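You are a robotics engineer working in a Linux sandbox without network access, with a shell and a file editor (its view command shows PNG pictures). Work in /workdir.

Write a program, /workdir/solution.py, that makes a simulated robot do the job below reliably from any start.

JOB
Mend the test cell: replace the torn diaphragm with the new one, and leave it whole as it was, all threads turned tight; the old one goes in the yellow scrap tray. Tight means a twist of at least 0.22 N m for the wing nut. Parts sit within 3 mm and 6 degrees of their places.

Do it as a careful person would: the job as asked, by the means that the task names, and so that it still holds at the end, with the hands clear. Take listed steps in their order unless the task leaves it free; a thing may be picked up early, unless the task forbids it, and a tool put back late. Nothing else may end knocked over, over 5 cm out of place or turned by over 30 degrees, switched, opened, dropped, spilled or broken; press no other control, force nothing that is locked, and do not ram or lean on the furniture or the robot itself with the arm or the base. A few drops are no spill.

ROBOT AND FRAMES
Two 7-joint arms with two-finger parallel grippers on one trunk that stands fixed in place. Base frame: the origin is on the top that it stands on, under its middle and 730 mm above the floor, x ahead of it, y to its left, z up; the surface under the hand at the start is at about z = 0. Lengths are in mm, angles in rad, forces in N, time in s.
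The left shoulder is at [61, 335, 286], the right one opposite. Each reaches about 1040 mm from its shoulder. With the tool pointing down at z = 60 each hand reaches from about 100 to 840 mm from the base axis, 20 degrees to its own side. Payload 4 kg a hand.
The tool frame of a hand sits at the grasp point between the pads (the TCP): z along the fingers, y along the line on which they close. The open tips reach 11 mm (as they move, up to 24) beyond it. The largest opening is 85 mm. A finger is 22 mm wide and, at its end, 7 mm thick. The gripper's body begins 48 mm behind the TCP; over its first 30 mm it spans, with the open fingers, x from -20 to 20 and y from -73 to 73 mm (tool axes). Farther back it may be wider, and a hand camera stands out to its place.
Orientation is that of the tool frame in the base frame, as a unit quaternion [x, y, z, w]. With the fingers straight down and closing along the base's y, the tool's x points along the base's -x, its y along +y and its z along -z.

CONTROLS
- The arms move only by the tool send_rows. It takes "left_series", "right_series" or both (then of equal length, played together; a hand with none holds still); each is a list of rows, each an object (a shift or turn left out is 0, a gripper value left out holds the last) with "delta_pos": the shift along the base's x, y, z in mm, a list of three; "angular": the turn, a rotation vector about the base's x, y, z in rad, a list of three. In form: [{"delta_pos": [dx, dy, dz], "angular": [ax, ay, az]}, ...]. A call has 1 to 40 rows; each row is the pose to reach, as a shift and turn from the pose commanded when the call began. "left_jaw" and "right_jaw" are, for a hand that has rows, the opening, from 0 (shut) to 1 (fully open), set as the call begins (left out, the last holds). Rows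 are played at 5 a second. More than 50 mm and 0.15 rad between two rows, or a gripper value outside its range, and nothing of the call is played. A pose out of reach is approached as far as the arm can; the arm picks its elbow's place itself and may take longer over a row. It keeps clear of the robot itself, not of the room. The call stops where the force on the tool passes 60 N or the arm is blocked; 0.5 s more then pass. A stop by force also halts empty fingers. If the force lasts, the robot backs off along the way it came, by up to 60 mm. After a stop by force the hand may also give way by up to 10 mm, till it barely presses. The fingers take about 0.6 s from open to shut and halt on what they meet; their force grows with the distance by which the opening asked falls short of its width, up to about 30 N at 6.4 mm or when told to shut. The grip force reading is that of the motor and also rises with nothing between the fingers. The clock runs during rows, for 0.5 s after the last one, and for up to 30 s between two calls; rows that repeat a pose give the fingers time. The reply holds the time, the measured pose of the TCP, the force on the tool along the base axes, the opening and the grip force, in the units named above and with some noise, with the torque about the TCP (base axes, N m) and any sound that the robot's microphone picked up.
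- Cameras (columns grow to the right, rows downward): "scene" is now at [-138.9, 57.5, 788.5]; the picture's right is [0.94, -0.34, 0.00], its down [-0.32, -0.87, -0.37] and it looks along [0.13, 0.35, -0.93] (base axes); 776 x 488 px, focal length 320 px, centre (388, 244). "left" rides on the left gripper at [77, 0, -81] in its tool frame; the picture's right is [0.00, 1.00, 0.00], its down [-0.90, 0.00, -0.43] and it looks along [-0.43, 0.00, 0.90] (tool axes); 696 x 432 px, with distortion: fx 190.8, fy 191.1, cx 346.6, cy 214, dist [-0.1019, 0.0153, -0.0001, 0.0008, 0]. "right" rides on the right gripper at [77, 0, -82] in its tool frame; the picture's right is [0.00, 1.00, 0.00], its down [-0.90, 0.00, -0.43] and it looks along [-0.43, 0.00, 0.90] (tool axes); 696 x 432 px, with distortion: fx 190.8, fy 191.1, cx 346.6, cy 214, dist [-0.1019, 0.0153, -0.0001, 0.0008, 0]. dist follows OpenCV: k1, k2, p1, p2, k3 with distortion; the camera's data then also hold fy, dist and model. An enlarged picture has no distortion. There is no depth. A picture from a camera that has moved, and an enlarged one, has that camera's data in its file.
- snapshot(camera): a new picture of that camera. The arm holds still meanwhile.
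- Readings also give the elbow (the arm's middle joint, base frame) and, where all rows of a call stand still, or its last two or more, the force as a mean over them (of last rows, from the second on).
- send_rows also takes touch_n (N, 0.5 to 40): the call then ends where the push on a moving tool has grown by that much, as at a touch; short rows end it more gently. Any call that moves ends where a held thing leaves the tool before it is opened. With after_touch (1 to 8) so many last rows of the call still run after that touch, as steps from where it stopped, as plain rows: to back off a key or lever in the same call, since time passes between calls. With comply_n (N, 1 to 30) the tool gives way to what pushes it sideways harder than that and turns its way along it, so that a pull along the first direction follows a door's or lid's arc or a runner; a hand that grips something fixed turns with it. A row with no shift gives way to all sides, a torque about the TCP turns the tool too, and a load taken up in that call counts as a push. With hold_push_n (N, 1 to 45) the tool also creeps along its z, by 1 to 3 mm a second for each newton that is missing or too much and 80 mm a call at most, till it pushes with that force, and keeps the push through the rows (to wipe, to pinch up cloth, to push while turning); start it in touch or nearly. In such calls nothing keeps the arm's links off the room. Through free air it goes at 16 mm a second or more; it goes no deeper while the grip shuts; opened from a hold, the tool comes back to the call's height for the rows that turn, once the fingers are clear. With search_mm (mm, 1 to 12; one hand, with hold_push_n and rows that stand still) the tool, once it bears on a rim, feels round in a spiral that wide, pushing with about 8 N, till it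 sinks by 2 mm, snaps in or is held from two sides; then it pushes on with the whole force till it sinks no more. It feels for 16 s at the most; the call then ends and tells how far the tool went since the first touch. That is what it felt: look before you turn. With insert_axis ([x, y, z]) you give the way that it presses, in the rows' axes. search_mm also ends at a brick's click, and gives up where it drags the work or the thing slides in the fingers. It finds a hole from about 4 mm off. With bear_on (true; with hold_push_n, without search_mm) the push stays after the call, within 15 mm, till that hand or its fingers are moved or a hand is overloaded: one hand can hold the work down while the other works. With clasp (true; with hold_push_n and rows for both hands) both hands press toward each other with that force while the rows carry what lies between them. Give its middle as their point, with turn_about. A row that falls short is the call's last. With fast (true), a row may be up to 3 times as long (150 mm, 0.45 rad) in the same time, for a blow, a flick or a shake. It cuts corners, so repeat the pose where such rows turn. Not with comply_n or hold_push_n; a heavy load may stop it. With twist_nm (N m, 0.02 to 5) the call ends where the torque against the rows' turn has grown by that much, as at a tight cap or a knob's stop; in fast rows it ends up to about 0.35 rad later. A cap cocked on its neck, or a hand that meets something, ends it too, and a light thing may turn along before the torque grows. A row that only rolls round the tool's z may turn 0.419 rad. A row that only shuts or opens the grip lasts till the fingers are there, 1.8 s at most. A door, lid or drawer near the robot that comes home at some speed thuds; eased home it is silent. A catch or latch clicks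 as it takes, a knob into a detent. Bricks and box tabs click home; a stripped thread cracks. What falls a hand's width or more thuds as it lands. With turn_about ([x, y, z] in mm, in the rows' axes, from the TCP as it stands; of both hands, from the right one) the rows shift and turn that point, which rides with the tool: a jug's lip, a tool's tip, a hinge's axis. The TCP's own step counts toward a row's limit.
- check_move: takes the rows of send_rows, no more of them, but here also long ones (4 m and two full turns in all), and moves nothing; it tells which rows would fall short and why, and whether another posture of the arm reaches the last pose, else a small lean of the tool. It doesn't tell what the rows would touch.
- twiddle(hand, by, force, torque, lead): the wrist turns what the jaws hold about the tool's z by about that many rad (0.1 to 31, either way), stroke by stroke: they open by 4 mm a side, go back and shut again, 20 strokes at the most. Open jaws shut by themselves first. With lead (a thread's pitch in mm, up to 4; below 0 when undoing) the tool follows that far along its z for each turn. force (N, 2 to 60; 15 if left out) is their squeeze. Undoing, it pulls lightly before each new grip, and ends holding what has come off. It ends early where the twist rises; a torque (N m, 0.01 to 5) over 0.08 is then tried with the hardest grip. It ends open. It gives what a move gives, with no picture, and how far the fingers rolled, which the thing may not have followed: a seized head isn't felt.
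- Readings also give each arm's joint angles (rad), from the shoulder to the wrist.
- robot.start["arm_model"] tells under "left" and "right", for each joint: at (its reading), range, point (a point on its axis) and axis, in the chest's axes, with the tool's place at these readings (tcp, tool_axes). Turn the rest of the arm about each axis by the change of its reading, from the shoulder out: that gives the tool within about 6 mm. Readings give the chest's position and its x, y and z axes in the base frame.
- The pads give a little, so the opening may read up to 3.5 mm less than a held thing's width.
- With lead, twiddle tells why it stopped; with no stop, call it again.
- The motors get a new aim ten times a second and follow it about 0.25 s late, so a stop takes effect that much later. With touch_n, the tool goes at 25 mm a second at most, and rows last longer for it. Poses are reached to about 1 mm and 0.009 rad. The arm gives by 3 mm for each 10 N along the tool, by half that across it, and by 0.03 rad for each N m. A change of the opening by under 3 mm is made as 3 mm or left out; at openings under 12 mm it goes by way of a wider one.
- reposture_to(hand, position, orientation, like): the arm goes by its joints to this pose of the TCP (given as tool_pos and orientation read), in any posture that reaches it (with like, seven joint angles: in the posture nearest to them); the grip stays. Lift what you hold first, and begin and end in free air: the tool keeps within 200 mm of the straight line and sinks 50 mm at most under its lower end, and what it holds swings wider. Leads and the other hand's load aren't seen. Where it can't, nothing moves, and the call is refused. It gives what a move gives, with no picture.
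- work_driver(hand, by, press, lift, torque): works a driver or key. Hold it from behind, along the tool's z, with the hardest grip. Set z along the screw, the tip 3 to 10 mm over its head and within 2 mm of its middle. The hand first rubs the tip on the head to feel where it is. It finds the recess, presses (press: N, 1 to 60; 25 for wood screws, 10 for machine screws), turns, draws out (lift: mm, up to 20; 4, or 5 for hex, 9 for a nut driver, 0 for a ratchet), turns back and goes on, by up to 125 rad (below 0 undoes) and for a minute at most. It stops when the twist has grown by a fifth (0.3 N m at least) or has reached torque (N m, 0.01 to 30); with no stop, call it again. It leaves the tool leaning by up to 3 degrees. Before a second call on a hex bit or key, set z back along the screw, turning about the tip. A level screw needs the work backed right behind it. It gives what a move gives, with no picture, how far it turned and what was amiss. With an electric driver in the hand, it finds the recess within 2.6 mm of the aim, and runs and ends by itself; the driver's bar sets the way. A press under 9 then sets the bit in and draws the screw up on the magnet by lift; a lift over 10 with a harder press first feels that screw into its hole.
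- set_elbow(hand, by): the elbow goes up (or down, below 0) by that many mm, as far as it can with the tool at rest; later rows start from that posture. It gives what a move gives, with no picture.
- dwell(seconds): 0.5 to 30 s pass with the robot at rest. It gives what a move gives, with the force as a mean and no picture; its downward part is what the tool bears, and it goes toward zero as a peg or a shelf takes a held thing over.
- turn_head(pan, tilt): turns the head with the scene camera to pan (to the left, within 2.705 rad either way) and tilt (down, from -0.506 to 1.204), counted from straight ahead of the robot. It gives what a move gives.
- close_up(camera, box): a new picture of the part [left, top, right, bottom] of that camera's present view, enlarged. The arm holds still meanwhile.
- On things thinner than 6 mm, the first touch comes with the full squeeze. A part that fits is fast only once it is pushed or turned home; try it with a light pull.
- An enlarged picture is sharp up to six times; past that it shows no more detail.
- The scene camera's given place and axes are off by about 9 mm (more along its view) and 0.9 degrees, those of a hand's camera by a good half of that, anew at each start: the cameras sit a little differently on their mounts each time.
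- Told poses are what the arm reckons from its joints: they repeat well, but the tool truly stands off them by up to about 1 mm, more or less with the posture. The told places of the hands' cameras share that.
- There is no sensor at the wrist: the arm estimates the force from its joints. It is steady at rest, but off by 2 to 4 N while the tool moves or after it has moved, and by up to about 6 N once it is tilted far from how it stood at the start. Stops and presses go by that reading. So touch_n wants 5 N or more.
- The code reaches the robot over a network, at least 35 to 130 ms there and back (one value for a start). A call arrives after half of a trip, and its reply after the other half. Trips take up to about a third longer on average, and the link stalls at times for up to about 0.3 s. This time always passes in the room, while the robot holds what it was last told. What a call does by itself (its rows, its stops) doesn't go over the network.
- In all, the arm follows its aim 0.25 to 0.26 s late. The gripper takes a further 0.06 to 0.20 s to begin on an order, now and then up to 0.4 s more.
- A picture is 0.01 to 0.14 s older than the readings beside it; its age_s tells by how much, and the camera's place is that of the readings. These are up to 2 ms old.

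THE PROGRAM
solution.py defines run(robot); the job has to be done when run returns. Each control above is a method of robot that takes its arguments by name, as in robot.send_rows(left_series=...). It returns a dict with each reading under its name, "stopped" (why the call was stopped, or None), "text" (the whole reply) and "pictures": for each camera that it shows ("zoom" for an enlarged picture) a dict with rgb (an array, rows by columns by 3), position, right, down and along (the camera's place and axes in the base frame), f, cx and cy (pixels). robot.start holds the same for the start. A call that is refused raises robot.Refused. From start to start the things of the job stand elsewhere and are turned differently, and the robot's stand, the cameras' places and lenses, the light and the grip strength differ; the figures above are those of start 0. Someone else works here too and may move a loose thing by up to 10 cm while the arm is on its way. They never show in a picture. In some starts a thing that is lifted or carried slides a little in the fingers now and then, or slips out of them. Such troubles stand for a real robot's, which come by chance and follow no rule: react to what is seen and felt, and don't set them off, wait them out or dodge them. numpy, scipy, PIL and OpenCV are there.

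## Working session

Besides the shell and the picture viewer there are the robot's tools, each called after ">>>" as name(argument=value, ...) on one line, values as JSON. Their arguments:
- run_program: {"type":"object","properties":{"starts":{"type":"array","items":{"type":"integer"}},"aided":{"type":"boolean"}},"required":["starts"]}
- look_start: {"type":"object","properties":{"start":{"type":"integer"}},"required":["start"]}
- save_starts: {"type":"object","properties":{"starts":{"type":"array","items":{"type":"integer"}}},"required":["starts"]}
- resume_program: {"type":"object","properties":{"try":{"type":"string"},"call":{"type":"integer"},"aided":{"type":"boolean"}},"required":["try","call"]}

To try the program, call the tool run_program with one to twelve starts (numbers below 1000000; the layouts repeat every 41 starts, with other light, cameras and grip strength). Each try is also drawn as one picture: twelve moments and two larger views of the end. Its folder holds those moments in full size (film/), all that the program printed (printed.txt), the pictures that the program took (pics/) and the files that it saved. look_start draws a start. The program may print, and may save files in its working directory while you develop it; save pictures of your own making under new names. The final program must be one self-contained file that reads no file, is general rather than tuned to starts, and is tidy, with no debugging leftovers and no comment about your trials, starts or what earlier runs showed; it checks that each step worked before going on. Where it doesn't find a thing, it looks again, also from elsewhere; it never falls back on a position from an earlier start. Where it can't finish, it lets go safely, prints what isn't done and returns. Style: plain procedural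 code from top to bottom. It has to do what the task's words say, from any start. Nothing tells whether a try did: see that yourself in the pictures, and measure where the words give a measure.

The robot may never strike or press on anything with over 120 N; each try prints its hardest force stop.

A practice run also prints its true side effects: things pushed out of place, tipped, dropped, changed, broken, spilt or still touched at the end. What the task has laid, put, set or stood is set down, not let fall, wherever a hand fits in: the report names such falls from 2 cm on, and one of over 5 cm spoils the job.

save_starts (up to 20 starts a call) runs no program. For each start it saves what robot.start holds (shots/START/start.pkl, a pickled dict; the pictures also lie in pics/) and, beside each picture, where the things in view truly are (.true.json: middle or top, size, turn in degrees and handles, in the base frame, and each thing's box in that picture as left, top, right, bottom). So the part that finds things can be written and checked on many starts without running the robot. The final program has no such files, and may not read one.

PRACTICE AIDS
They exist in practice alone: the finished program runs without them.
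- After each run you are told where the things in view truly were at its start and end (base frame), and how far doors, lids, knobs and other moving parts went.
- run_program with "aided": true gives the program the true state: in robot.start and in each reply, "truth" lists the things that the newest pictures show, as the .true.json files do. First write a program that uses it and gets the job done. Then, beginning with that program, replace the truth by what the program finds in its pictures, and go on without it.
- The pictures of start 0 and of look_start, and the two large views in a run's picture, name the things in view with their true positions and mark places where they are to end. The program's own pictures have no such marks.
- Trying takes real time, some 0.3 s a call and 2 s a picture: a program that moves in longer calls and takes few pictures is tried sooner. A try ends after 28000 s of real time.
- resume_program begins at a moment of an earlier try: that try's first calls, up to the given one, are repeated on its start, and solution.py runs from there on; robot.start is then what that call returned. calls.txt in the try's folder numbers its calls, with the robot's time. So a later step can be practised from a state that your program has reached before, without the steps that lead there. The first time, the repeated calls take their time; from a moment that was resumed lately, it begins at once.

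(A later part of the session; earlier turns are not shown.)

>>> run_program(starts=[68,70,71,72,73,74,75,76,78,79,81,83], aided=true)

```text
start 68: the program ran to its end; ended at 1129 s after 654 calls; force stops 0; side effects: none; picture: runs/031_start68/film.png
truly, at the start (base frame, mm): new diaphragm middle [22.0, 121.0, 10.0], turned 68.0 degrees; clamp ring middle [156.0, 226.0, 46.0], turned -135.0 degrees; cell cover middle [156.0, 226.0, 72.0], turned -135.0 degrees; wing nut middle [204.0, 274.0, 75.0], turned -135.0 degrees; wing nut middle [107.0, 178.0, 75.0], turned -135.0 degrees; yellow scrap tray top [283.0, 332.0, 4.0], turned 137.0 degrees; leaflet middle [445.0, 119.0, 133.0], turned -141.0 degrees; air hose middle [459.0, 587.0, 3.0]; hose plug middle [542.0, 638.0, 8.0], turned -32.0 degrees; hose plug middle [511.0, 669.0, 8.0], turned 103.0 degrees; air hose middle [388.0, 657.0, 3.0]; hose plug middle [471.0, 708.0, 8.0], turned -19.0 degrees; hose plug middle [440.0, 740.0, 8.0], turned 122.0 degrees; scrap tray middle [283.0, 332.0, 14.0], turned 137.0 degrees
truly, at the end (base frame, mm): cell cover middle [155.0, 226.0, 72.0], turned -134.0 degrees; wing nut middle [204.0, 274.0, 75.0], turned -22.0 degrees; wing nut middle [107.0, 178.0, 75.0], turned 27.0 degrees; torn diaphragm middle [283.0, 332.0, 14.0], turned -148.0 degrees; yellow scrap tray top [283.0, 333.0, 4.0], turned 137.0 degrees; scrap tray middle [283.0, 333.0, 14.0], turned 137.0 degrees; leaflet middle [445.0, 119.0, 133.0], turned -141.0 degrees; stud cap middle [-172.0, -42.0, 12.0], turned -133.0 degrees; stud cap middle [-219.0, 4.0, 12.0], turned -125.0 degrees; cable grommet middle [-265.0, 51.0, 15.0], turned -127.0 degrees
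The test cell is mended and the torn diaphragm lies in the tray.

start 70: the program ran to its end; ended at 1123 s after 671 calls; force stops 0; side effects: none; picture: runs/031_start70/film.png
truly, at the start (base frame, mm): new diaphragm middle [31.0, 178.0, 10.0], turned 30.0 degrees; clamp ring middle [156.0, 156.0, 46.0], turned -135.0 degrees; cell cover middle [156.0, 156.0, 72.0], turned -135.0 degrees; wing nut middle [204.0, 204.0, 75.0], turned -135.0 degrees; wing nut middle [107.0, 107.0, 75.0], turned -135.0 degrees; yellow scrap tray top [322.0, 279.0, 4.0], turned -135.0 degrees; leaflet middle [367.0, 38.0, 133.0], turned -128.0 degrees; scrap tray middle [322.0, 279.0, 14.0], turned -135.0 degrees; air hose middle [459.0, 516.0, 3.0]; air hose middle [388.0, 586.0, 3.0]; hose plug middle [511.0, 598.0, 8.0], turned 103.0 degrees; hose plug middle [542.0, 567.0, 8.0], turned -32.0 degrees; hose plug middle [471.0, 638.0, 8.0], turned -19.0 degrees; hose plug middle [440.0, 669.0, 8.0], turned 122.0 degrees
truly, at the end (base frame, mm): cell cover middle [156.0, 155.0, 72.0], turned -135.0 degrees; wing nut middle [204.0, 204.0, 75.0], turned -167.0 degrees; wing nut middle [107.0, 107.0, 75.0], turned 17.0 degrees; torn diaphragm middle [322.0, 280.0, 14.0], turned -150.0 degrees; yellow scrap tray top [322.0, 279.0, 4.0], turned -135.0 degrees; leaflet middle [367.0, 38.0, 133.0], turned -128.0 degrees; scrap tray middle [322.0, 279.0, 14.0], turned -135.0 degrees; stud cap middle [-172.0, -113.0, 12.0], turned -133.0 degrees; blanking plug middle [-126.0, -160.0, 12.0], turned -146.0 degrees; hose plug middle [440.0, 669.0, 8.0], turned 122.0 degrees; air hose middle [388.0, 586.0, 3.0]; hose plug middle [471.0, 638.0, 8.0], turned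 -19.0 degrees
The test cell is mended and the torn diaphragm lies in the tray.

start 71: the program ran to its end; ended at 1125 s after 644 calls; force stops 0; side effects: none; picture: runs/031_start71/film.png
truly, at the start (base frame, mm): new diaphragm middle [65.0, 213.0, 10.0], turned 64.0 degrees; clamp ring middle [156.0, 156.0, 46.0], turned -135.0 degrees; cell cover middle [156.0, 156.0, 72.0], turned -135.0 degrees; wing nut middle [204.0, 204.0, 75.0], turned -135.0 degrees; wing nut middle [107.0, 107.0, 75.0], turned -135.0 degrees; yellow scrap tray top [322.0, 279.0, 4.0], turned -135.0 degrees; leaflet middle [385.0, -4.0, 133.0], turned -143.0 degrees; hose plug middle [471.0, 638.0, 8.0], turned -19.0 degrees; air hose middle [388.0, 586.0, 3.0]; hose plug middle [511.0, 598.0, 8.0], turned 103.0 degrees; hose plug middle [440.0, 669.0, 8.0], turned 122.0 degrees; air hose middle [459.0, 516.0, 3.0]; hose plug middle [542.0, 567.0, 8.0], turned -32.0 degrees; scrap tray middle [322.0, 279.0, 14.0], turned -135.0 degrees
truly, at the end (base frame, mm): cell cover middle [155.0, 155.0, 72.0], turned -135.0 degrees; wing nut middle [204.0, 204.0, 75.0], turned -175.0 degrees; wing nut middle [107.0, 107.0, 75.0], turned -4.0 degrees; torn diaphragm middle [323.0, 279.0, 14.0], turned -150.0 degrees; yellow scrap tray top [322.0, 279.0, 4.0], turned -135.0 degrees; leaflet middle [385.0, -4.0, 133.0], turned -143.0 degrees; scrap tray middle [322.0, 279.0, 14.0], turned -135.0 degrees; blanking plug middle [-126.0, -160.0, 12.0], turned -146.0 degrees; hose plug middle [440.0, 669.0, 8.0], turned 122.0 degrees
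The test cell is mended and the torn diaphragm lies in the tray.

start 72: the program ran to its end; ended at 1190 s after 678 calls; force stops 0; side effects: none; picture: runs/031_start72/film.png
truly, at the start (base frame, mm): new diaphragm middle [50.0, 101.0, 10.0], turned -8.0 degrees; clamp ring middle [226.0, 226.0, 46.0], turned -135.0 degrees; cell cover middle [226.0, 226.0, 72.0], turned -135.0 degrees; wing nut middle [274.0, 274.0, 75.0], turned -135.0 degrees; wing nut middle [178.0, 178.0, 75.0], turned -135.0 degrees; yellow scrap tray top [392.0, 350.0, 4.0], turned -135.0 degrees; leaflet middle [448.0, 49.0, 133.0], turned -133.0 degrees; scrap tray middle [392.0, 350.0, 14.0], turned -135.0 degrees; air hose middle [530.0, 587.0, 3.0]; air hose middle [459.0, 657.0, 3.0]; hose plug middle [612.0, 638.0, 8.0], turned -32.0 degrees; hose plug middle [581.0, 669.0, 8.0], turned 103.0 degrees; hose plug middle [542.0, 708.0, 8.0], turned -19.0 degrees; hose plug middle [511.0, 740.0, 8.0], turned 122.0 degrees
truly, at the end (base frame, mm): cell cover middle [226.0, 227.0, 72.0], turned -135.0 degrees; wing nut middle [274.0, 274.0, 75.0], turned -30.0 degrees; wing nut middle [178.0, 178.0, 75.0], turned 49.0 degrees; torn diaphragm middle [384.0, 341.0, 14.0], turned -120.0 degrees; yellow scrap tray top [393.0, 350.0, 4.0], turned -135.0 degrees; leaflet middle [448.0, 49.0, 133.0], turned -133.0 degrees; scrap tray middle [393.0, 350.0, 14.0], turned -135.0 degrees; stud cap middle [-102.0, -42.0, 12.0], turned -133.0 degrees; blanking plug middle [-55.0, -89.0, 12.0], turned -146.0 degrees; stud cap middle [-148.0, 4.0, 12.0], turned -125.0 degrees; cable grommet middle [-194.0, 51.0, 15.0], turned -127.0 degrees
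The test cell is mended and the torn diaphragm lies in the tray.

start 73: the program ran to its end; ended at 1180 s after 659 calls; force stops 0; side effects: none; picture: runs/031_start73/film.png
truly, at the start (base frame, mm): new diaphragm middle [77.0, 87.0, 10.0], turned -133.0 degrees; clamp ring middle [226.0, 226.0, 46.0], turned -135.0 degrees; cell cover middle [226.0, 226.0, 72.0], turned -135.0 degrees; wing nut middle [274.0, 274.0, 75.0], turned -135.0 degrees; wing nut middle [178.0, 178.0, 75.0], turned -135.0 degrees; yellow scrap tray top [392.0, 350.0, 4.0], turned -135.0 degrees; leaflet middle [474.0, 74.0, 133.0], turned -134.0 degrees; air hose middle [459.0, 657.0, 3.0]; air hose middle [530.0, 587.0, 3.0]; hose plug middle [511.0, 740.0, 8.0], turned 122.0 degrees; hose plug middle [542.0, 708.0, 8.0], turned -19.0 degrees; hose plug middle [581.0, 669.0, 8.0], turned 103.0 degrees; hose plug middle [612.0, 638.0, 8.0], turned -32.0 degrees; scrap tray middle [392.0, 350.0, 14.0], turned -135.0 degrees
truly, at the end (base frame, mm): clamp ring middle [227.0, 227.0, 46.0], turned -135.0 degrees; cell cover middle [227.0, 227.0, 72.0], turned -135.0 degrees; wing nut middle [274.0, 274.0, 75.0], turned -22.0 degrees; wing nut middle [178.0, 178.0, 75.0], turned 35.0 degrees; torn diaphragm middle [390.0, 336.0, 14.0], turned -121.0 degrees; yellow scrap tray top [393.0, 350.0, 4.0], turned -135.0 degrees; leaflet middle [474.0, 74.0, 133.0], turned -134.0 degrees; scrap tray middle [393.0, 350.0, 14.0], turned -135.0 degrees; stud cap middle [-102.0, -42.0, 12.0], turned -133.0 degrees; stud cap middle [-148.0, 4.0, 12.0], turned -125.0 degrees; cable grommet middle [-194.0, 51.0, 15.0], turned -127.0 degrees
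The test cell is mended and the torn diaphragm lies in the tray.

start 74: the program ran to its end; ended at 1167 s after 676 calls; force stops 0; side effects: none; picture: runs/031_start74/film.png
truly, at the start (base frame, mm): new diaphragm middle [129.0, 70.0, 10.0], turned 105.0 degrees; clamp ring middle [226.0, 226.0, 46.0], turned -135.0 degrees; cell cover middle [226.0, 226.0, 72.0], turned -135.0 degrees; wing nut middle [274.0, 274.0, 75.0], turned -135.0 degrees; wing nut middle [178.0, 178.0, 75.0], turned -135.0 degrees; yellow scrap tray top [392.0, 350.0, 4.0], turned -135.0 degrees; leaflet middle [498.0, 79.0, 133.0], turned -133.0 degrees; scrap tray middle [392.0, 350.0, 14.0], turned -135.0 degrees; air hose middle [530.0, 587.0, 3.0]; air hose middle [459.0, 657.0, 3.0]; hose plug middle [612.0, 638.0, 8.0], turned -32.0 degrees; hose plug middle [581.0, 669.0, 8.0], turned 103.0 degrees
truly, at the end (base frame, mm): new diaphragm middle [226.0, 227.0, 45.0], turned 89.0 degrees; cell cover middle [226.0, 226.0, 72.0], turned -135.0 degrees; wing nut middle [274.0, 274.0, 75.0], turned -27.0 degrees; wing nut middle [178.0, 178.0, 75.0], turned 29.0 degrees; torn diaphragm middle [383.0, 342.0, 14.0], turned -121.0 degrees; yellow scrap tray top [392.0, 349.0, 4.0], turned -135.0 degrees; scrap tray middle [392.0, 349.0, 14.0], turned -135.0 degrees; leaflet middle [498.0, 79.0, 133.0], turned -133.0 degrees; stud cap middle [-102.0, -42.0, 12.0], turned -133.0 degrees; stud cap middle [-148.0, 4.0, 12.0], turned -125.0 degrees
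The test cell is mended and the torn diaphragm lies in the tray.

start 75: the program ran to its end; ended at 1165 s after 688 calls; force stops 0; side effects: none; picture: runs/031_start75/film.png
truly, at the start (base frame, mm): new diaphragm middle [46.0, 217.0, 10.0], turned 61.0 degrees; clamp ring middle [226.0, 226.0, 46.0], turned -135.0 degrees; cell cover middle [226.0, 226.0, 72.0], turned -135.0 degrees; wing nut middle [274.0, 274.0, 75.0], turned -135.0 degrees; wing nut middle [178.0, 178.0, 75.0], turned -135.0 degrees; yellow scrap tray top [392.0, 350.0, 4.0], turned -135.0 degrees; leaflet middle [462.0, 131.0, 133.0], turned -134.0 degrees; air hose middle [459.0, 657.0, 3.0]; air hose middle [530.0, 587.0, 3.0]; hose plug middle [542.0, 708.0, 8.0], turned -19.0 degrees; hose plug middle [511.0, 740.0, 8.0], turned 122.0 degrees; hose plug middle [581.0, 669.0, 8.0], turned 103.0 degrees; hose plug middle [612.0, 638.0, 8.0], turned -32.0 degrees; scrap tray middle [392.0, 350.0, 14.0], turned -135.0 degrees
truly, at the end (base frame, mm): clamp ring middle [226.0, 226.0, 46.0], turned -135.0 degrees; cell cover middle [226.0, 225.0, 72.0], turned -135.0 degrees; wing nut middle [274.0, 274.0, 75.0], turned -14.0 degrees; wing nut middle [178.0, 178.0, 75.0], turned 41.0 degrees; torn diaphragm middle [391.0, 334.0, 14.0], turned -119.0 degrees; yellow scrap tray top [393.0, 350.0, 4.0], turned -135.0 degrees; leaflet middle [462.0, 131.0, 133.0], turned -134.0 degrees; scrap tray middle [393.0, 350.0, 14.0], turned -135.0 degrees; stud cap middle [-102.0, -42.0, 12.0], turned -133.0 degrees; blanking plug middle [-55.0, -89.0, 12.0], turned -146.0 degrees; stud cap middle [-148.0, 4.0, 12.0], turned -125.0 degrees; cable grommet middle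 [-194.0, 51.0, 15.0], turned -127.0 degrees
The test cell is mended and the torn diaphragm lies in the tray.

start 76: the program ran to its end; ended at 1256 s after 719 calls; force stops 0; side effects: none; picture: runs/031_start76/film.png
truly, at the start (base frame, mm): new diaphragm middle [52.0, 167.0, 10.0], turned -95.0 degrees; clamp ring middle [191.0, 262.0, 46.0], turned -135.0 degrees; cell cover middle [191.0, 262.0, 72.0], turned -135.0 degrees; wing nut middle [239.0, 310.0, 75.0], turned -135.0 degrees; wing nut middle [143.0, 214.0, 75.0], turned -135.0 degrees; yellow scrap tray top [357.0, 385.0, 4.0], turned -135.0 degrees; leaflet middle [414.0, 57.0, 133.0], turned -137.0 degrees; air hose middle [494.0, 622.0, 3.0]; scrap tray middle [357.0, 385.0, 14.0], turned -135.0 degrees; air hose middle [424.0, 692.0, 3.0]; hose plug middle [577.0, 673.0, 8.0], turned -32.0 degrees; hose plug middle [546.0, 704.0, 8.0], turned 103.0 degrees; hose plug middle [506.0, 744.0, 8.0], turned -19.0 degrees; hose plug middle [475.0, 775.0, 8.0], turned 122.0 degrees
truly, at the end (base frame, mm): cell cover middle [191.0, 262.0, 72.0], turned -135.0 degrees; wing nut middle [239.0, 310.0, 75.0], turned 140.0 degrees; wing nut middle [143.0, 214.0, 75.0], turned 145.0 degrees; torn diaphragm middle [358.0, 386.0, 14.0], turned -135.0 degrees; yellow scrap tray top [357.0, 386.0, 4.0], turned -135.0 degrees; leaflet middle [414.0, 57.0, 133.0], turned -137.0 degrees; scrap tray middle [357.0, 386.0, 14.0], turned -135.0 degrees; stud cap middle [-137.0, -7.0, 12.0], turned -133.0 degrees; stud cap middle [-183.0, 40.0, 12.0], turned -125.0 degrees; cable grommet middle [-230.0, 86.0, 15.0], turned -127.0 degrees
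The test cell is mended and the torn diaphragm lies in the tray.

start 78: the program ran to its end; ended at 1122 s after 642 calls; force stops 0; side effects: none; picture: runs/031_start78/film.png
truly, at the start (base frame, mm): new diaphragm middle [33.0, 161.0, 10.0], turned -173.0 degrees; clamp ring middle [156.0, 156.0, 46.0], turned -135.0 degrees; cell cover middle [156.0, 156.0, 72.0], turned -135.0 degrees; wing nut middle [204.0, 204.0, 75.0], turned -135.0 degrees; wing nut middle [107.0, 107.0, 75.0], turned -135.0 degrees; yellow scrap tray top [322.0, 279.0, 4.0], turned -135.0 degrees; leaflet middle [401.0, 6.0, 133.0], turned -138.0 degrees; hose plug middle [440.0, 669.0, 8.0], turned 122.0 degrees; hose plug middle [471.0, 638.0, 8.0], turned -19.0 degrees; air hose middle [388.0, 586.0, 3.0]; hose plug middle [511.0, 598.0, 8.0], turned 103.0 degrees; air hose middle [459.0, 516.0, 3.0]; hose plug middle [542.0, 567.0, 8.0], turned -32.0 degrees; scrap tray middle [322.0, 279.0, 14.0], turned -135.0 degrees
truly, at the end (base frame, mm): cell cover middle [155.0, 156.0, 72.0], turned -135.0 degrees; wing nut middle [204.0, 204.0, 75.0], turned 164.0 degrees; wing nut middle [107.0, 107.0, 75.0], turned 29.0 degrees; torn diaphragm middle [322.0, 280.0, 14.0], turned -149.0 degrees; yellow scrap tray top [322.0, 279.0, 4.0], turned -135.0 degrees; leaflet middle [401.0, 6.0, 133.0], turned -138.0 degrees; scrap tray middle [322.0, 279.0, 14.0], turned -135.0 degrees; stud cap middle [-172.0, -113.0, 12.0], turned -133.0 degrees; blanking plug middle [-126.0, -160.0, 12.0], turned -146.0 degrees; hose plug middle [440.0, 669.0, 8.0], turned 122.0 degrees; air hose middle [388.0, 586.0, 3.0]; hose plug middle [471.0, 638.0, 8.0], turned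 -19.0 degrees
The test cell is mended and the torn diaphragm lies in the tray.

start 79: the simulator could not run this start; take another

start 81: the program ran to its end; ended at 1115 s after 657 calls; force stops 0; side effects: none; picture: runs/031_start81/film.png
truly, at the start (base frame, mm): new diaphragm middle [4.0, 154.0, 10.0], turned 36.0 degrees; clamp ring middle [156.0, 226.0, 46.0], turned -135.0 degrees; cell cover middle [156.0, 226.0, 72.0], turned -135.0 degrees; wing nut middle [204.0, 274.0, 75.0], turned -135.0 degrees; wing nut middle [107.0, 178.0, 75.0], turned -135.0 degrees; yellow scrap tray top [322.0, 350.0, 4.0], turned -135.0 degrees; leaflet middle [383.0, 110.0, 133.0], turned -126.0 degrees; air hose middle [459.0, 587.0, 3.0]; hose plug middle [542.0, 638.0, 8.0], turned -32.0 degrees; air hose middle [388.0, 657.0, 3.0]; hose plug middle [511.0, 669.0, 8.0], turned 103.0 degrees; hose plug middle [471.0, 708.0, 8.0], turned -19.0 degrees; scrap tray middle [322.0, 350.0, 14.0], turned -135.0 degrees; hose plug middle [440.0, 740.0, 8.0], turned 122.0 degrees
truly, at the end (base frame, mm): cell cover middle [155.0, 226.0, 72.0], turned -134.0 degrees; wing nut middle [204.0, 274.0, 75.0], turned -48.0 degrees; wing nut middle [107.0, 178.0, 75.0], turned 69.0 degrees; torn diaphragm middle [315.0, 320.0, 14.0], turned -90.0 degrees; yellow scrap tray top [322.0, 350.0, 4.0], turned -135.0 degrees; leaflet middle [383.0, 110.0, 133.0], turned -126.0 degrees; scrap tray middle [322.0, 350.0, 14.0], turned -135.0 degrees; stud cap middle [-172.0, -42.0, 12.0], turned -133.0 degrees; stud cap middle [-219.0, 4.0, 12.0], turned -125.0 degrees; cable grommet middle [-265.0, 51.0, 15.0], turned -127.0 degrees
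The test cell is mended and the torn diaphragm lies in the tray.

start 83: the program ran to its end; ended at 1208 s after 678 calls; force stops 0; side effects: none; picture: runs/031_start83/film.png
truly, at the start (base frame, mm): new diaphragm middle [81.0, 86.0, 10.0], turned -63.0 degrees; clamp ring middle [226.0, 226.0, 46.0], turned -135.0 degrees; cell cover middle [226.0, 226.0, 72.0], turned -135.0 degrees; wing nut middle [274.0, 274.0, 75.0], turned -135.0 degrees; wing nut middle [178.0, 178.0, 75.0], turned -135.0 degrees; yellow scrap tray top [392.0, 350.0, 4.0], turned -135.0 degrees; leaflet middle [418.0, 64.0, 133.0], turned -127.0 degrees; air hose middle [530.0, 587.0, 3.0]; scrap tray middle [392.0, 350.0, 14.0], turned -135.0 degrees; air hose middle [459.0, 657.0, 3.0]; hose plug middle [612.0, 638.0, 8.0], turned -32.0 degrees; hose plug middle [581.0, 669.0, 8.0], turned 103.0 degrees; hose plug middle [542.0, 708.0, 8.0], turned -19.0 degrees; hose plug middle [511.0, 740.0, 8.0], turned 122.0 degrees
truly, at the end (base frame, mm): cell cover middle [226.0, 227.0, 72.0], turned -135.0 degrees; wing nut middle [274.0, 274.0, 75.0], turned -79.0 degrees; wing nut middle [178.0, 178.0, 75.0], turned -54.0 degrees; torn diaphragm middle [375.0, 332.0, 14.0], turned -156.0 degrees; yellow scrap tray top [393.0, 351.0, 4.0], turned -135.0 degrees; leaflet middle [418.0, 64.0, 133.0], turned -127.0 degrees; scrap tray middle [393.0, 351.0, 14.0], turned -135.0 degrees; stud cap middle [-102.0, -42.0, 12.0], turned -133.0 degrees; blanking plug middle [-55.0, -89.0, 12.0], turned -146.0 degrees; stud cap middle [-148.0, 4.0, 12.0], turned -125.0 degrees; cable grommet middle [-194.0, 51.0, 15.0], turned -127.0 degrees
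The test cell is mended and the torn diaphragm lies in the tray.
```

```bash
cd /workdir; for s in 68 70 71 72 73 74 75 76 78 81 83; do echo "== $s"; dev/ev.sh 031 $s | cut -c1-200 | head -12; done; cat dev/ev.sh; ls runs/031_start68 | head -20
```

```text
== 68
 PRINT The test cell is mended and the torn diaphragm lies in the tray.
== 70
 #482 send7 t734 [155.4 155.5 95.7] az-41.5 F [0.2, 0.7, -0.6] Tz -0.01 o 44.0 e613 j3 -0.18 j7 -2.23 {'touch_n': 10} stopped in row 5 (right hand): TOUCH
 #489 send19 t746 [156. 155.6 95.2] az-41.5 F [-1.1, -0.7, 10.0] Tz -0.12 o 44.0 e613 j3 -0.16 j7 -2.22 {'touch_n': 14} 
 PRINT The test cell is mended and the torn diaphragm lies in the tray.
== 71
 PRINT The test cell is mended and the torn diaphragm lies in the tray.
== 72
 < pick ['clamp ring', 'seat'] #385 False checks 2 cpu 0.9
 < strays ['clamp ring'] #389 True [([322., 135.])] cpu 0.3
 PRINT The test cell is mended and the torn diaphragm lies in the tray.
== 73
 PRINT The test cell is mended and the torn diaphragm lies in the tray.
== 74
 #340 TRUTH torn diaphragm [384.0, 341.0, 96.0] yaw -121.0 tilt 10
 < pick ['new diaphragm', 'seat'] #366 False checks 3 cpu 0.7
 < strays ['new diaphragm'] #370 True [([ 55., 101.])] cpu 0.2
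 #494 send8 t783 [225.2 226.6 91.3] az0.6 F [-0.4, -3.9, 8.7] Tz 0.06 o 43.7 e557 j3 -0.38 j7 -1.50 {'touch_n': 10} 
 PRINT The test cell is mended and the torn diaphragm lies in the tray.
== 75
 #365 send12 t617 [ 58.3 215.5 239.7] az-27.0 F [-1.0, -0.3, 1.2] Tz 0.13 o 35.1 e631 j3 -0.44 j7 -2.13 SHORT right hand out of reach, approached as far as the arm can: row 12 (row 12: the a
 #366 send3 t618 [ 58.7 215.3 239.6] az-26.9 F [-1.0, -0.5, 1.2] Tz 0.14 o 35.1 e631 j3 -0.44 j7 -2.13 SHORT right hand out of reach, approached as far as the arm can: row 1 (row 1: the arm 
 < strays ['new diaphragm'] #370 True [([ 44., 218.])] cpu 0.3
 PRINT The test cell is mended and the torn diaphragm lies in the tray.
== 76
 PRINT The test cell is mended and the torn diaphragm lies in the tray.
== 78
 PRINT The test cell is mended and the torn diaphragm lies in the tray.
== 81
 PRINT The test cell is mended and the torn diaphragm lies in the tray.
== 83
 < pick ['cover', 'seat'] #462 False checks 2 cpu 1.8
 < strays ['cover'] #466 True [([232., 409.])] cpu 0.2
 PRINT The test cell is mended and the torn diaphragm lies in the tray.
#!/bin/bash
# ev.sh run start : the eventful lines
grep -E "PRINT|tilt [1-9]|< strays|< pick.*False|< lower_onto.* False|< release.*False|'touch_n': 1[04]|SHORT|REFUSED|leant" runs/$1_start$2/log.txt | grep -v -E "hose plug|measure_sag" | sed -E 's/ +/ /g; s/the force on the tool changed by as much as was asked.*/TOUCH/; s/np.float64//g; s/checks 0 //; s/array//g' | cut -c1-${3:-190}
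calls.txt
film
film.png
log.txt
maps.pkl
pics
printed.txt
s0056_reach_nut.pkl
s0056_unscrew.pkl
s0122_carry.pkl
s0133_reach_nut.pkl
s0133_unscrew.pkl
s0209_carry.pkl
s0220_carry.pkl
s0245_carry.pkl
s0266_carry.pkl
s0286_carry.pkl
s0307_carry.pkl
s0328_carry.pkl
s0352_carry.pkl
```

```bash
cd /workdir; cat dev/debug.py
```

```text
# ======================= development wrapper =======================
import builtins, pickle, traceback, time as _time
np.set_printoptions(precision=2, suppress=True, linewidth=200)
_L = open("log.txt", "w"); _S = {"n": 0, "depth": 0, "job": None, "checks": 0, "view": None, "q": [], "limit": 10 ** 9}
def log(*a):
    builtins.print(" " * _S["depth"], *a, file=_L); _L.flush()
def print(*a):
    builtins.print(*a); log("PRINT", *a)
def _safe(f):
    def g(*a):
        try: return f(*a)
        except Exception: log("DEBUGERR", traceback.format_exc()[-400:])
    return g
_TN = {"first wing nut": "wing nut", "second wing nut": "wing nut", "cover": "cell cover", "tray": "scrap tray"}
@_safe
def _logcall(name, k, r):
    job = _S["job"]; h = job["hand"] if job else "right"
    if name == "check_move":
        _S["checks"] += 1
        if "fall short" in r["text"] and job:
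            rr = k[h + "_series"][-1]; tp = tool_pose(job)
            y = Rotation.from_rotvec(rr["angular"]).as_matrix() @ tp[:3, :3]
            log("  #%d CHK" % _S["n"], len(k[h + "_series"]), tp[:3, 3] + rr["delta_pos"], "az%.0f lean%.0f" % ((bearing(y[:, 1]) / DEG + 270) % 360 - 180, math.acos(-y[2, 2] * .99999) / DEG), r["text"].replace("\n", " ")[:260])
    elif name in ("send_rows", "set_elbow", "reposture_to"):
        extra = [l for l in r["text"].split("\n") if not l.startswith(("left", "right", "chest", "head", "time", "hardest", "stops so"))]
        extra += ["SHORT " + l[:150] for l in r["text"].split("\n") if l.startswith(("left", "right")) and "short" in l]
        y = Rotation.from_quat(r[h + "_orientation"]).as_matrix()
        log("  #%d %s t%.0f" % (_S["n"], name[:4] + str(len(k.get(h + "_series", []))), r["time"]), np.array(r[h + "_tool_pos"]), "az%.1f" % ((bearing(y[:, 1]) / DEG + 270) % 360 - 180),
            "F", r[h + "_wrist_force"], "Tz", r[h + "_ft_torque"][2], "o", r[h + "_opening"], "e%.0f j3 %.2f j7 %.2f" % (r[h + "_elbow"][2], r[h + "_joint angles"][2], r[h + "_joint angles"][6]),
            {a: b for a, b in k.items() if a in ("touch_n", "twist_nm")} or "", " ".join(extra)[:190])
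    if "truth" in r and r.get("pictures") and job:
        _S["truth"] = r["truth"]
        seen = _S.setdefault("seen", {})
        for t in r["truth"]:
            if "centre" not in t or "tilt" not in t: continue
            old = seen.setdefault(t["name"], [])
            if not any(np.linalg.norm(np.subtract(t["centre"], o["centre"])) < 4 and abs(t["tilt"] - o["tilt"]) < 3 for o in old):
                if (old and np.linalg.norm(np.subtract(t["centre"], reading(job, "tool_pos"))) > 45) or t["tilt"] > 2:
                    log("  #%d TRUTH" % _S["n"], t["name"], t["centre"], "yaw", t["yaw"], "tilt", t["tilt"])
                old.append(t)
class _Robot:
    def __init__(s, r): s.r = r; s.start = r.start; s.Refused = r.Refused
    def __getattr__(s, name):
        def f(**k):
            _S["n"] += 1
            if _S["n"] > _S["limit"]: raise Trouble("call limit of the test")
            try: r = getattr(s.r, name)(**k)
            except s.r.Refused as x:
                log("#%d REFUSED" % _S["n"], name, x); raise
            _logcall(name, k, r)
            return r
        return f
def _truth(job, name, pose):
    out = []
    for t in _S.get("truth") or []:
        if t["name"] == _TN.get(name, name):
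            sol = job["things"][name]["solids"]
            c = apply(pose, max(s["corners"][:, 2].max() for s in sol) / 2 * UP)
            d = c - np.array(t["centre"])
            out.append((float(np.linalg.norm(d)), "err %s yaw %.1f true %s tilt %s/%.1f" % (d, yaw_of(pose) / DEG, t.get("yaw"), t.get("tilt"), tilt_of(pose) / DEG)))
    return min(out)[1] if out else ""
def _state(job):
    return {k: v for k, v in job.items() if k not in ("robot", "readings", "lens", "places", "ground", "bare", "lots")} | {"readings": {k: v for k, v in job["readings"].items() if k not in ("pictures", "arm_model")}}
_QUIET = ("measure_twist", "strays", "locate", "measure_sag", "tray_has_moved", "plan_taking", "plan_stroke", "comes_off", "note_grip")
@_safe
def _before(name, job, label):
    if name in ("carry", "unscrew", "start_thread", "reach_nut", "clear_away"):
        pickle.dump(_state(job) | {"truth": _S.get("truth")}, open("s%04d_%s.pkl" % (_S["n"], name), "wb"))
    if name not in _QUIET: log(">", name, label, "#%d" % _S["n"])
@_safe
def _after(name, job, a, r, label, c0, t0):
    more = ""
    if name == "locate":
        pose = job["things"][a[0]]["pose"]
        more = "q %s at %s %s" % (_S["q"], pose[:3, 3], _truth(job, a[0], pose))
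    if name == "measure_sag":
        more = "%s in hand %s %s" % (job["held"]["name"], job["held"]["pose"][:3, 3], _truth(job, job["held"]["name"], tool_pose(job) @ job["held"]["pose"]))
    if name == "note_grip": more = "in hand %s n%d" % (job["held"]["pose"][:3, 3], len(job["held"]["edges"][0]))
    if name == "tray_has_moved": more = str(job["things"]["tray"]["pose"][:3, 3])
    if name == "lower_onto" and job["held"]: more = "off goal %s" % (job["things"][job["held"]["name"]]["pose"][:3, 3] - a[0]["pose"][:3, 3])
    if name in ("locate", "measure_sag", "note_grip"):
        v = dict(_S["view"], slopes={}); v["rgb"] = cv2.imencode(".jpg", np.ascontiguousarray(v["rgb"]), [1, 95])[1]
        pickle.dump({"view": v, "state": _state(job), "truth": _S.get("truth"), "args": a if name != "measure_sag" else ()}, open("v%04d_%s.pkl" % (_S["n"], name), "wb"))
    if name == "cell_seen_from_above": more = "q %s" % _S["q"]
    if name in ("survey", "allot_parking"):
        pickle.dump({k: job[k] for k in ("lens", "places", "ground", "bare", "lots")}, open("maps.pkl", "wb"))
    if name == "allot_parking": more = str({n: (l["pose"][:2, 3].round(), round(l["lean"] / DEG)) for n, l in job["lots"].items()}) + " MISSING " + str([n for n in ORDER[:7] if n not in job["lots"]])
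    if name == "strays": more = str([p[:2, 3].round() for p in r])
    if name == "survey":
        more = str({n: (job["things"][n]["pose"][:3, 3], round(yaw_of(job["things"][n]["pose"]) / DEG, 1)) for n in ("cell", "tray", "new diaphragm")}) + str(job["mount"][:3, 3])
    if name == "run_down": more = "z %.2f" % job["things"][a[0]]["pose"][2, 3]
    show = (r[0], r[2]) if name == "plan_taking" and r else np.round(r, 3) if isinstance(r, (float, np.floating)) else (r["pose"][:3, 3] if isinstance(r, dict) else r if isinstance(r, (bool, np.bool_)) else r is not None)
    if True:
        log("<", name, label, "#%d" % _S["n"], show, more, "checks %d cpu %.1f" % (_S["checks"] - c0, _time.process_time() - t0))
def _trace(name):
    f = globals()[name]
    def g(job, *a, **k):
        _S["job"] = job
        label = [x for x in a if isinstance(x, str)] + [x.__name__ for x in a if callable(x)]
        c0, t0 = _S["checks"], _time.process_time(); _S["q"] = []
        _before(name, job, label)
        _S["depth"] += 1
        try: r = f(job, *a, **k)
        finally: _S["depth"] -= 1
        _after(name, job, a, r, label, c0, t0)
        return r
    globals()[name] = g
for _n in ("survey cell_seen_from_above measure_cell carry pick bring release lower_onto locate measure_sag measure_twist note_grip tray_has_moved over_cell plan_taking unscrew plan_stroke "
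           "allot_parking strays reach_nut comes_off start_thread run_down feels_tight clear_away").split(): _trace(_n)
_take_view = take_view
def take_view(*a):
    _S["view"] = _take_view(*a); return _S["view"]
_refine = refine
def refine(*a, **k):
    r = _refine(*a, **k); _S["q"].append(round(r[1], 2)); return r
_calibrate = calibrate
def calibrate(*a):
    r = _calibrate(*a); log("residual", r[2], len(a[0])); return r
_run = run
def run(robot):
    try: _run(_Robot(robot))
    except Exception:
        log(traceback.format_exc()); builtins.print("CRASH, see log")
```

```bash
cd /workdir; cat dev/lg.sh; dev/lg.sh 031 70 470 505 210; echo; dev/lg.sh 031 74 485 502 210
```

```text
#!/bin/bash
# lg.sh run start from to  : log lines between call numbers
awk -v a=$3 -v b=$4 '{ if (match($0,/#[0-9]+/)) n=substr($0,RSTART+1,RLENGTH-1)+0; if (n>=a && n<=b) print }' runs/$1_start$2/log.txt | sed -E 's/ +/ /g; s/the force on the tool changed by as much as was asked/TOUCH/; s/; the commanded pose is now the measured one//; s/\(right hand\)//; s/stopped in row/STOP/; s/np.float64//g; s/checks 0 //; s/array//g' | cut -c1-${5:-200}
 #471 send7 t710 [154.9 156.9 138.2] az-44.6 F [-0.2, 1.1, -2.3] Tz 0.01 o 44.0 e444 j3 -1.55 j7 -3.05 
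 #472 send12 t714 [155.1 154. 138.6] az43.5 F [-0.3, 1.6, -3.2] Tz -0.05 o 44.0 e396 j3 -1.72 j7 -1.57 
 #473 send3 t715 [155.3 154.9 240.7] az43.5 F [-0.5, 0.8, -3.2] Tz -0.02 o 44.0 e485 j3 -1.70 j7 -1.45 
 #474 repo0 t718 [155. 155.1 241.2] az43.5 F [-1.1, 0.1, -2.5] Tz -0.09 o 44.0 e642 j3 -0.61 j7 -0.88 
 < over_cell ['cover'] #474 False checks 1 cpu 0.1
 #476 send12 t721 [155.8 154.7 138.1] az-44.2 F [-0.4, 2.0, -2.0] Tz -0.03 o 44.0 e630 j3 -0.16 j7 -2.24 
 > lower_onto [] #476
 < measure_sag [] #477 False cover in hand [-0.65 0. 39.6 ] err [-0.57 1.07 3.5 ] yaw 45.0 true -138.0 tilt 0/0.2 cpu 0.1
 < measure_twist [] #477 -0.046 cpu 1.4
 #478 send1 t724 [155.3 155.3 145.6] az-41.6 F [-0.6, 1.1, -3.4] Tz -0.06 o 44.0 e631 j3 -0.17 j7 -2.21 
 #479 send2 t725 [155.6 154.4 138.1] az-41.5 F [-0.4, 0.4, -2.0] Tz -0.06 o 44.0 e630 j3 -0.17 j7 -2.20 {'touch_n': 12} 
 #480 send2 t726 [155.7 155. 131.9] az-41.6 F [-0.5, -0.1, -2.2] Tz -0.08 o 44.0 e628 j3 -0.17 j7 -2.21 {'touch_n': 12} 
 #481 send31 t732 [155.3 155.2 95.7] az-41.5 F [0.4, -0.1, -1.0] Tz -0.03 o 44.0 e613 j3 -0.18 j7 -2.23 {'touch_n': 6} STOP 28 : TOUCH; the commanded pose now lies on the row's line, as far along as the tool go
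 #482 send7 t734 [155.4 155.5 95.7] az-41.5 F [0.2, 0.7, -0.6] Tz -0.01 o 44.0 e613 j3 -0.18 j7 -2.23 {'touch_n': 10} STOP 5 : TOUCH; the commanded pose now lies on the row's line, as far along as the tool got
 #483 send2 t734 [154.6 155.1 144.9] az-41.6 F [0.5, 0.2, -3.3] Tz -0.01 o 44.0 e632 j3 -0.18 j7 -2.21 
 < measure_sag [] #484 False cover in hand [-0.65 0. 42.35] err [0.23 0.49 0.55] yaw 45.1 true -135.0 tilt 1/0.1 cpu 0.1
 < measure_twist [] #484 0.0 cpu 0.9
 #485 send1 t736 [156. 154.3 148.3] az-41.6 F [-0.9, -0.2, -5.0] Tz -0.04 o 44.0 e633 j3 -0.18 j7 -2.21 
 #486 send2 t737 [156.1 154.1 141.2] az-41.5 F [-1.1, -0.2, -2.4] Tz -0.05 o 44.0 e631 j3 -0.18 j7 -2.21 {'touch_n': 12} 
 #487 send2 t738 [156.4 154.6 134.4] az-41.5 F [-1.7, 1.6, -2.4] Tz -0.06 o 44.0 e627 j3 -0.18 j7 -2.21 {'touch_n': 12} 
 #488 send31 t742 [156.3 155.5 117.1] az-41.5 F [-0.2, 1.3, -2.4] Tz -0.06 o 44.0 e621 j3 -0.17 j7 -2.22 {'touch_n': 6} STOP 15 : TOUCH; the commanded pose now lies on the row's line, as far along as the tool g
 #489 send19 t746 [156. 155.6 95.2] az-41.5 F [-1.1, -0.7, 10.0] Tz -0.12 o 44.0 e613 j3 -0.16 j7 -2.22 {'touch_n': 14} 
 < lower_onto [] #489 True off goal [ 0.74 0.51 -0.15] cpu 2.6
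 < bring ['cover', 'seat'] #489 [155.03 155.24 53. ] checks 4 cpu 2.8
 > release ['cover'] #489
 #490 send3 t748 [156. 155.3 95.4] az-41.5 F [-0.3, 1.4, 0.4] Tz -0.11 o 65.6 e612 j3 -0.16 j7 -2.22 
 #491 send1 t749 [156.5 154.1 132.5] az-42.1 F [-1.2, 0.6, -1.2] Tz -0.07 o 65.6 e628 j3 -0.16 j7 -2.21 
 < locate ['cover'] #492 0.436 q [0.44, 0.29, 0.23, 0.45] at [155.34 155.42 53. ] err [-0.66 0.42 0. ] yaw 44.6 true -135.0 tilt 0/0.0 cpu 1.5
 < release ['cover'] #492 True cpu 1.5
 < carry ['cover', 'seat'] #492 False checks 17 cpu 7.0
 > start_thread ['second wing nut'] #492
 > pick ['second wing nut', 'on_stud'] #492
 < plan_taking ['second wing nut'] #494 (([ 97.5 , 191.26, 38. , -0.53, 0. ]), ([203.26, 203.68, 106. , 0.89, 0. ])) checks 2 cpu 0.0
 #495 send1 t751 [156.4 154.5 141.7] az-41.9 F [0.4, -0.1, -0.3] Tz -0.06 o 65.6 e631 j3 -0.16 j7 -2.21 
 #496 send2 t752 [ 97.1 191.5 142.3] az-30.3 F [-0.8, 0.2, 0.1] Tz -0.02 o 36.4 e615 j3 -0.21 j7 -2.15 
 < locate ['second wing nut'] #497 0.503 q [0.5, 0.5, 0.31] at [ 97.6 191.19 0. ] err [-0.4 -0.81 0. ] yaw -29.2 true -30.0 tilt 0/0.0 cpu 0.7
 #498 send2 t754 [ 98.5 190.9 67.6] az-29.0 F [0.2, 0.8, 1.0] Tz -0.06 o 36.4 e588 j3 -0.19 j7 -2.14 
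 #499 send2 t755 [ 97.5 191.3 58. ] az-29.0 F [0.5, 1.0, 1.5] Tz 0.0 o 36.4 e582 j3 -0.18 j7 -2.14 {'touch_n': 12} 
 #500 send5 t756 [ 97.5 191.8 38.5] az-29.4 F [0.2, 1.3, 1.1] Tz -0.06 o 36.4 e572 j3 -0.19 j7 -2.17 {'touch_n': 12} 
 #501 send3 t758 [ 97.4 191.8 38.5] az-29.4 F [0.3, 1.4, 1.1] Tz -0.06 o 8.0 e572 j3 -0.19 j7 -2.17 
 < note_grip ['second wing nut'] #502 False in hand [ 0.48 0. 38.5 ] n7 cpu 0.1
 #503 send3 t760 [ 97.6 191.1 141. ] az-29.4 F [1.2, 1.6, -0.4] Tz -0.07 o 8.0 e616 j3 -0.21 j7 -2.13 
 < pick ['second wing nut', 'on_stud'] #503 True checks 2 cpu 0.9
 > bring ['second wing nut', 'on_stud'] #503
 #505 send12 t764 [202.6 203.5 143.3] az50.7 F [-1.3, 0.4, -0.8] Tz -0.15 o 8.0 e584 j3 -0.57 j7 -0.74 
 > lower_onto [] #505

 < note_grip ['cover'] #485 False in hand [ 0.29 -0. 38.6 ] n266 cpu 0.2
 #486 send3 t770 [346.2 177.4 137.6] az30.3 F [-1.9, 1.3, -1.0] Tz 0.14 o 43.7 e564 j3 -0.53 j7 -0.81 
 < pick ['cover', 'seat'] #486 True checks 2 cpu 2.0
 > bring ['cover', 'seat'] #486
 #488 send4 t771 [225.3 227. 138.9] az0.6 F [-0.3, -2.4, -0.5] Tz -0.03 o 43.7 e574 j3 -0.38 j7 -1.48 
 > lower_onto [] #488
 < measure_sag [] #489 False cover in hand [ 0.29 -0. 38.6 ] err [-0.25 -0.05 0.3 ] yaw 45.0 true -135.0 tilt 0/0.4 cpu 0.1
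 < measure_twist [] #489 0.0 cpu 0.8
 #490 send1 t773 [224.8 226. 143.8] az0.7 F [-2.0, 0.4, -1.7] Tz 0.07 o 43.7 e577 j3 -0.38 j7 -1.47 
 #491 send2 t774 [224.7 227.1 138.3] az0.7 F [-1.4, -1.0, -2.0] Tz 0.08 o 43.7 e574 j3 -0.38 j7 -1.47 {'touch_n': 12} 
 #492 send2 t775 [224.6 225.9 129.9] az0.7 F [-4.1, 1.2, -2.6] Tz 0.14 o 43.7 e573 j3 -0.38 j7 -1.48 {'touch_n': 12} 
 #493 send30 t780 [225.5 226.2 96.7] az0.7 F [-1.5, 1.3, 0.6] Tz -0.03 o 43.7 e560 j3 -0.38 j7 -1.50 {'touch_n': 6} STOP 25 : TOUCH; the commanded pose now lies on the row's line, as far along as the tool got
 #494 send8 t783 [225.2 226.6 91.3] az0.6 F [-0.4, -3.9, 8.7] Tz 0.06 o 43.7 e557 j3 -0.38 j7 -1.50 {'touch_n': 10} 
 < lower_onto [] #494 True off goal [ 0.46 0.6 -0.3 ] cpu 1.0
 < bring ['cover', 'seat'] #494 [225.25 226.16 53. ] checks 1 cpu 1.0
 > release ['cover'] #494
 #495 send3 t784 [225.1 226.2 91.4] az0.6 F [-0.5, -1.5, -0.6] Tz 0.1 o 65.5 e557 j3 -0.38 j7 -1.50 
 #496 send2 t785 [225.2 225.4 132.7] az0.6 F [1.1, -1.9, 0.9] Tz -0.01 o 65.5 e573 j3 -0.39 j7 -1.48 
 < locate ['cover'] #497 0.482 q [0.48, 0.32, 0.48, 0.48] at [225.24 226.32 53. ] err [-0.76 0.32 0. ] yaw 45.4 true -135.0 tilt 0/0.0 cpu 2.0
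 < release ['cover'] #497 True cpu 2.0
 < carry ['cover', 'seat'] #497 False checks 3 cpu 5.1
 > start_thread ['second wing nut'] #497
 > pick ['second wing nut', 'on_stud'] #497
 < plan_taking ['second wing nut'] #499 (([196.41, 99.9 , 38. , -0.54, 0. ]), ([273.37, 274.59, 106. , 0.81, 0. ])) checks 2 cpu 0.1
 #500 send1 t788 [225.2 225.7 142.4] az0.7 F [-2.2, -0.6, 0.5] Tz -0.04 o 65.5 e574 j3 -0.39 j7 -1.48 
 #501 send5 t790 [196.7 99.4 141.2] az-31.2 F [-2.3, -0.7, 2.0] Tz 0.07 o 35.5 e649 j3 -0.26 j7 -1.96 
 < locate ['second wing nut'] #502 0.566 q [0.57, 0.29, 0.41] at [196.48 99.47 -0. ] err [-0.52 -0.53 -0. ] yaw -29.0 true 150.0 tilt 0/0.0 cpu 0.9
```

View /workdir/runs/031_start83/film.png

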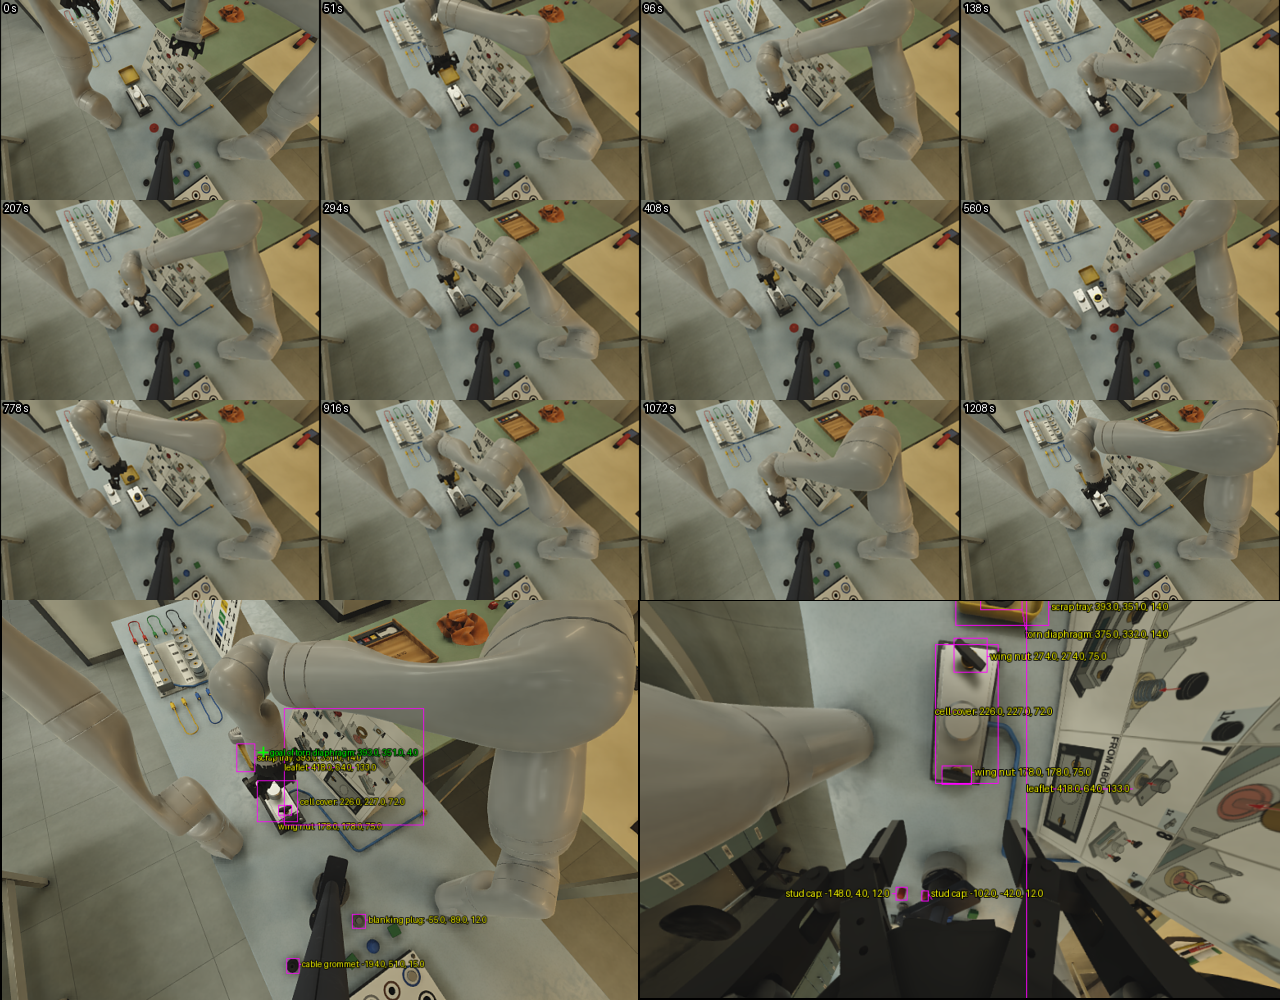

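```bash
cd /workdir; for d in runs/02[4-9]_start* runs/03*_start*; do [ -f $d/log.txt ] || continue; a=$(grep -E "locate \['cover'\]" $d/log.txt | grep -oE "true -?[0-9.]+" | head -1); b=$(grep -E "locate \['cover'\]" $d/log.txt | grep -oE "true -?[0-9.]+" | tail -1); echo "$(basename $d) $a -> $b"; done | awk '{d=$3-$6; if (d<0) d=-d; if (d>6) print $0, "FLIP?"; n++} END {print n, "runs"}'
```

```text
024_start36 true -135.0 -> true -45.0 FLIP?
027_start30 true -135.0 -> true -90.0 FLIP?
73 runs
```

```bash
cd /workdir; ls runs/031_start83/pics | head -30; ls runs/031_start83/pics | wc -l; ls runs/031_start83/film; cat runs/031_start83/printed.txt; tail -5 runs/031_start83/calls.txt; ls pics | head -50
```

```text
000_left.json
000_left.png
000_right.json
000_right.png
000_scene.json
000_scene.png
010_right.json
010_right.png
011_zoom.json
011_zoom.png
016_right.json
016_right.png
017_zoom.json
017_zoom.png
021_right.json
021_right.png
022_zoom.json
022_zoom.png
026_right.json
026_right.png
027_zoom.json
027_zoom.png
031_right.json
031_right.png
032_zoom.json
032_zoom.png
035_right.json
035_right.png
036_zoom.json
036_zoom.png
182
00_0s.png
01_51s.png
02_96s.png
03_138s.png
04_207s.png
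05_294s.png
06_408s.png
07_560s.png
08_778s.png
09_916s.png
10_1072s.png
11_1208s.png
The test cell is mended and the torn diaphragm lies in the tray.
674 1203.9 s send_rows
675 1204.7 s send_rows
676 1204.7 s close_up
677 1206.9 s send_rows
678 1207.9 s send_rows
m.png
```

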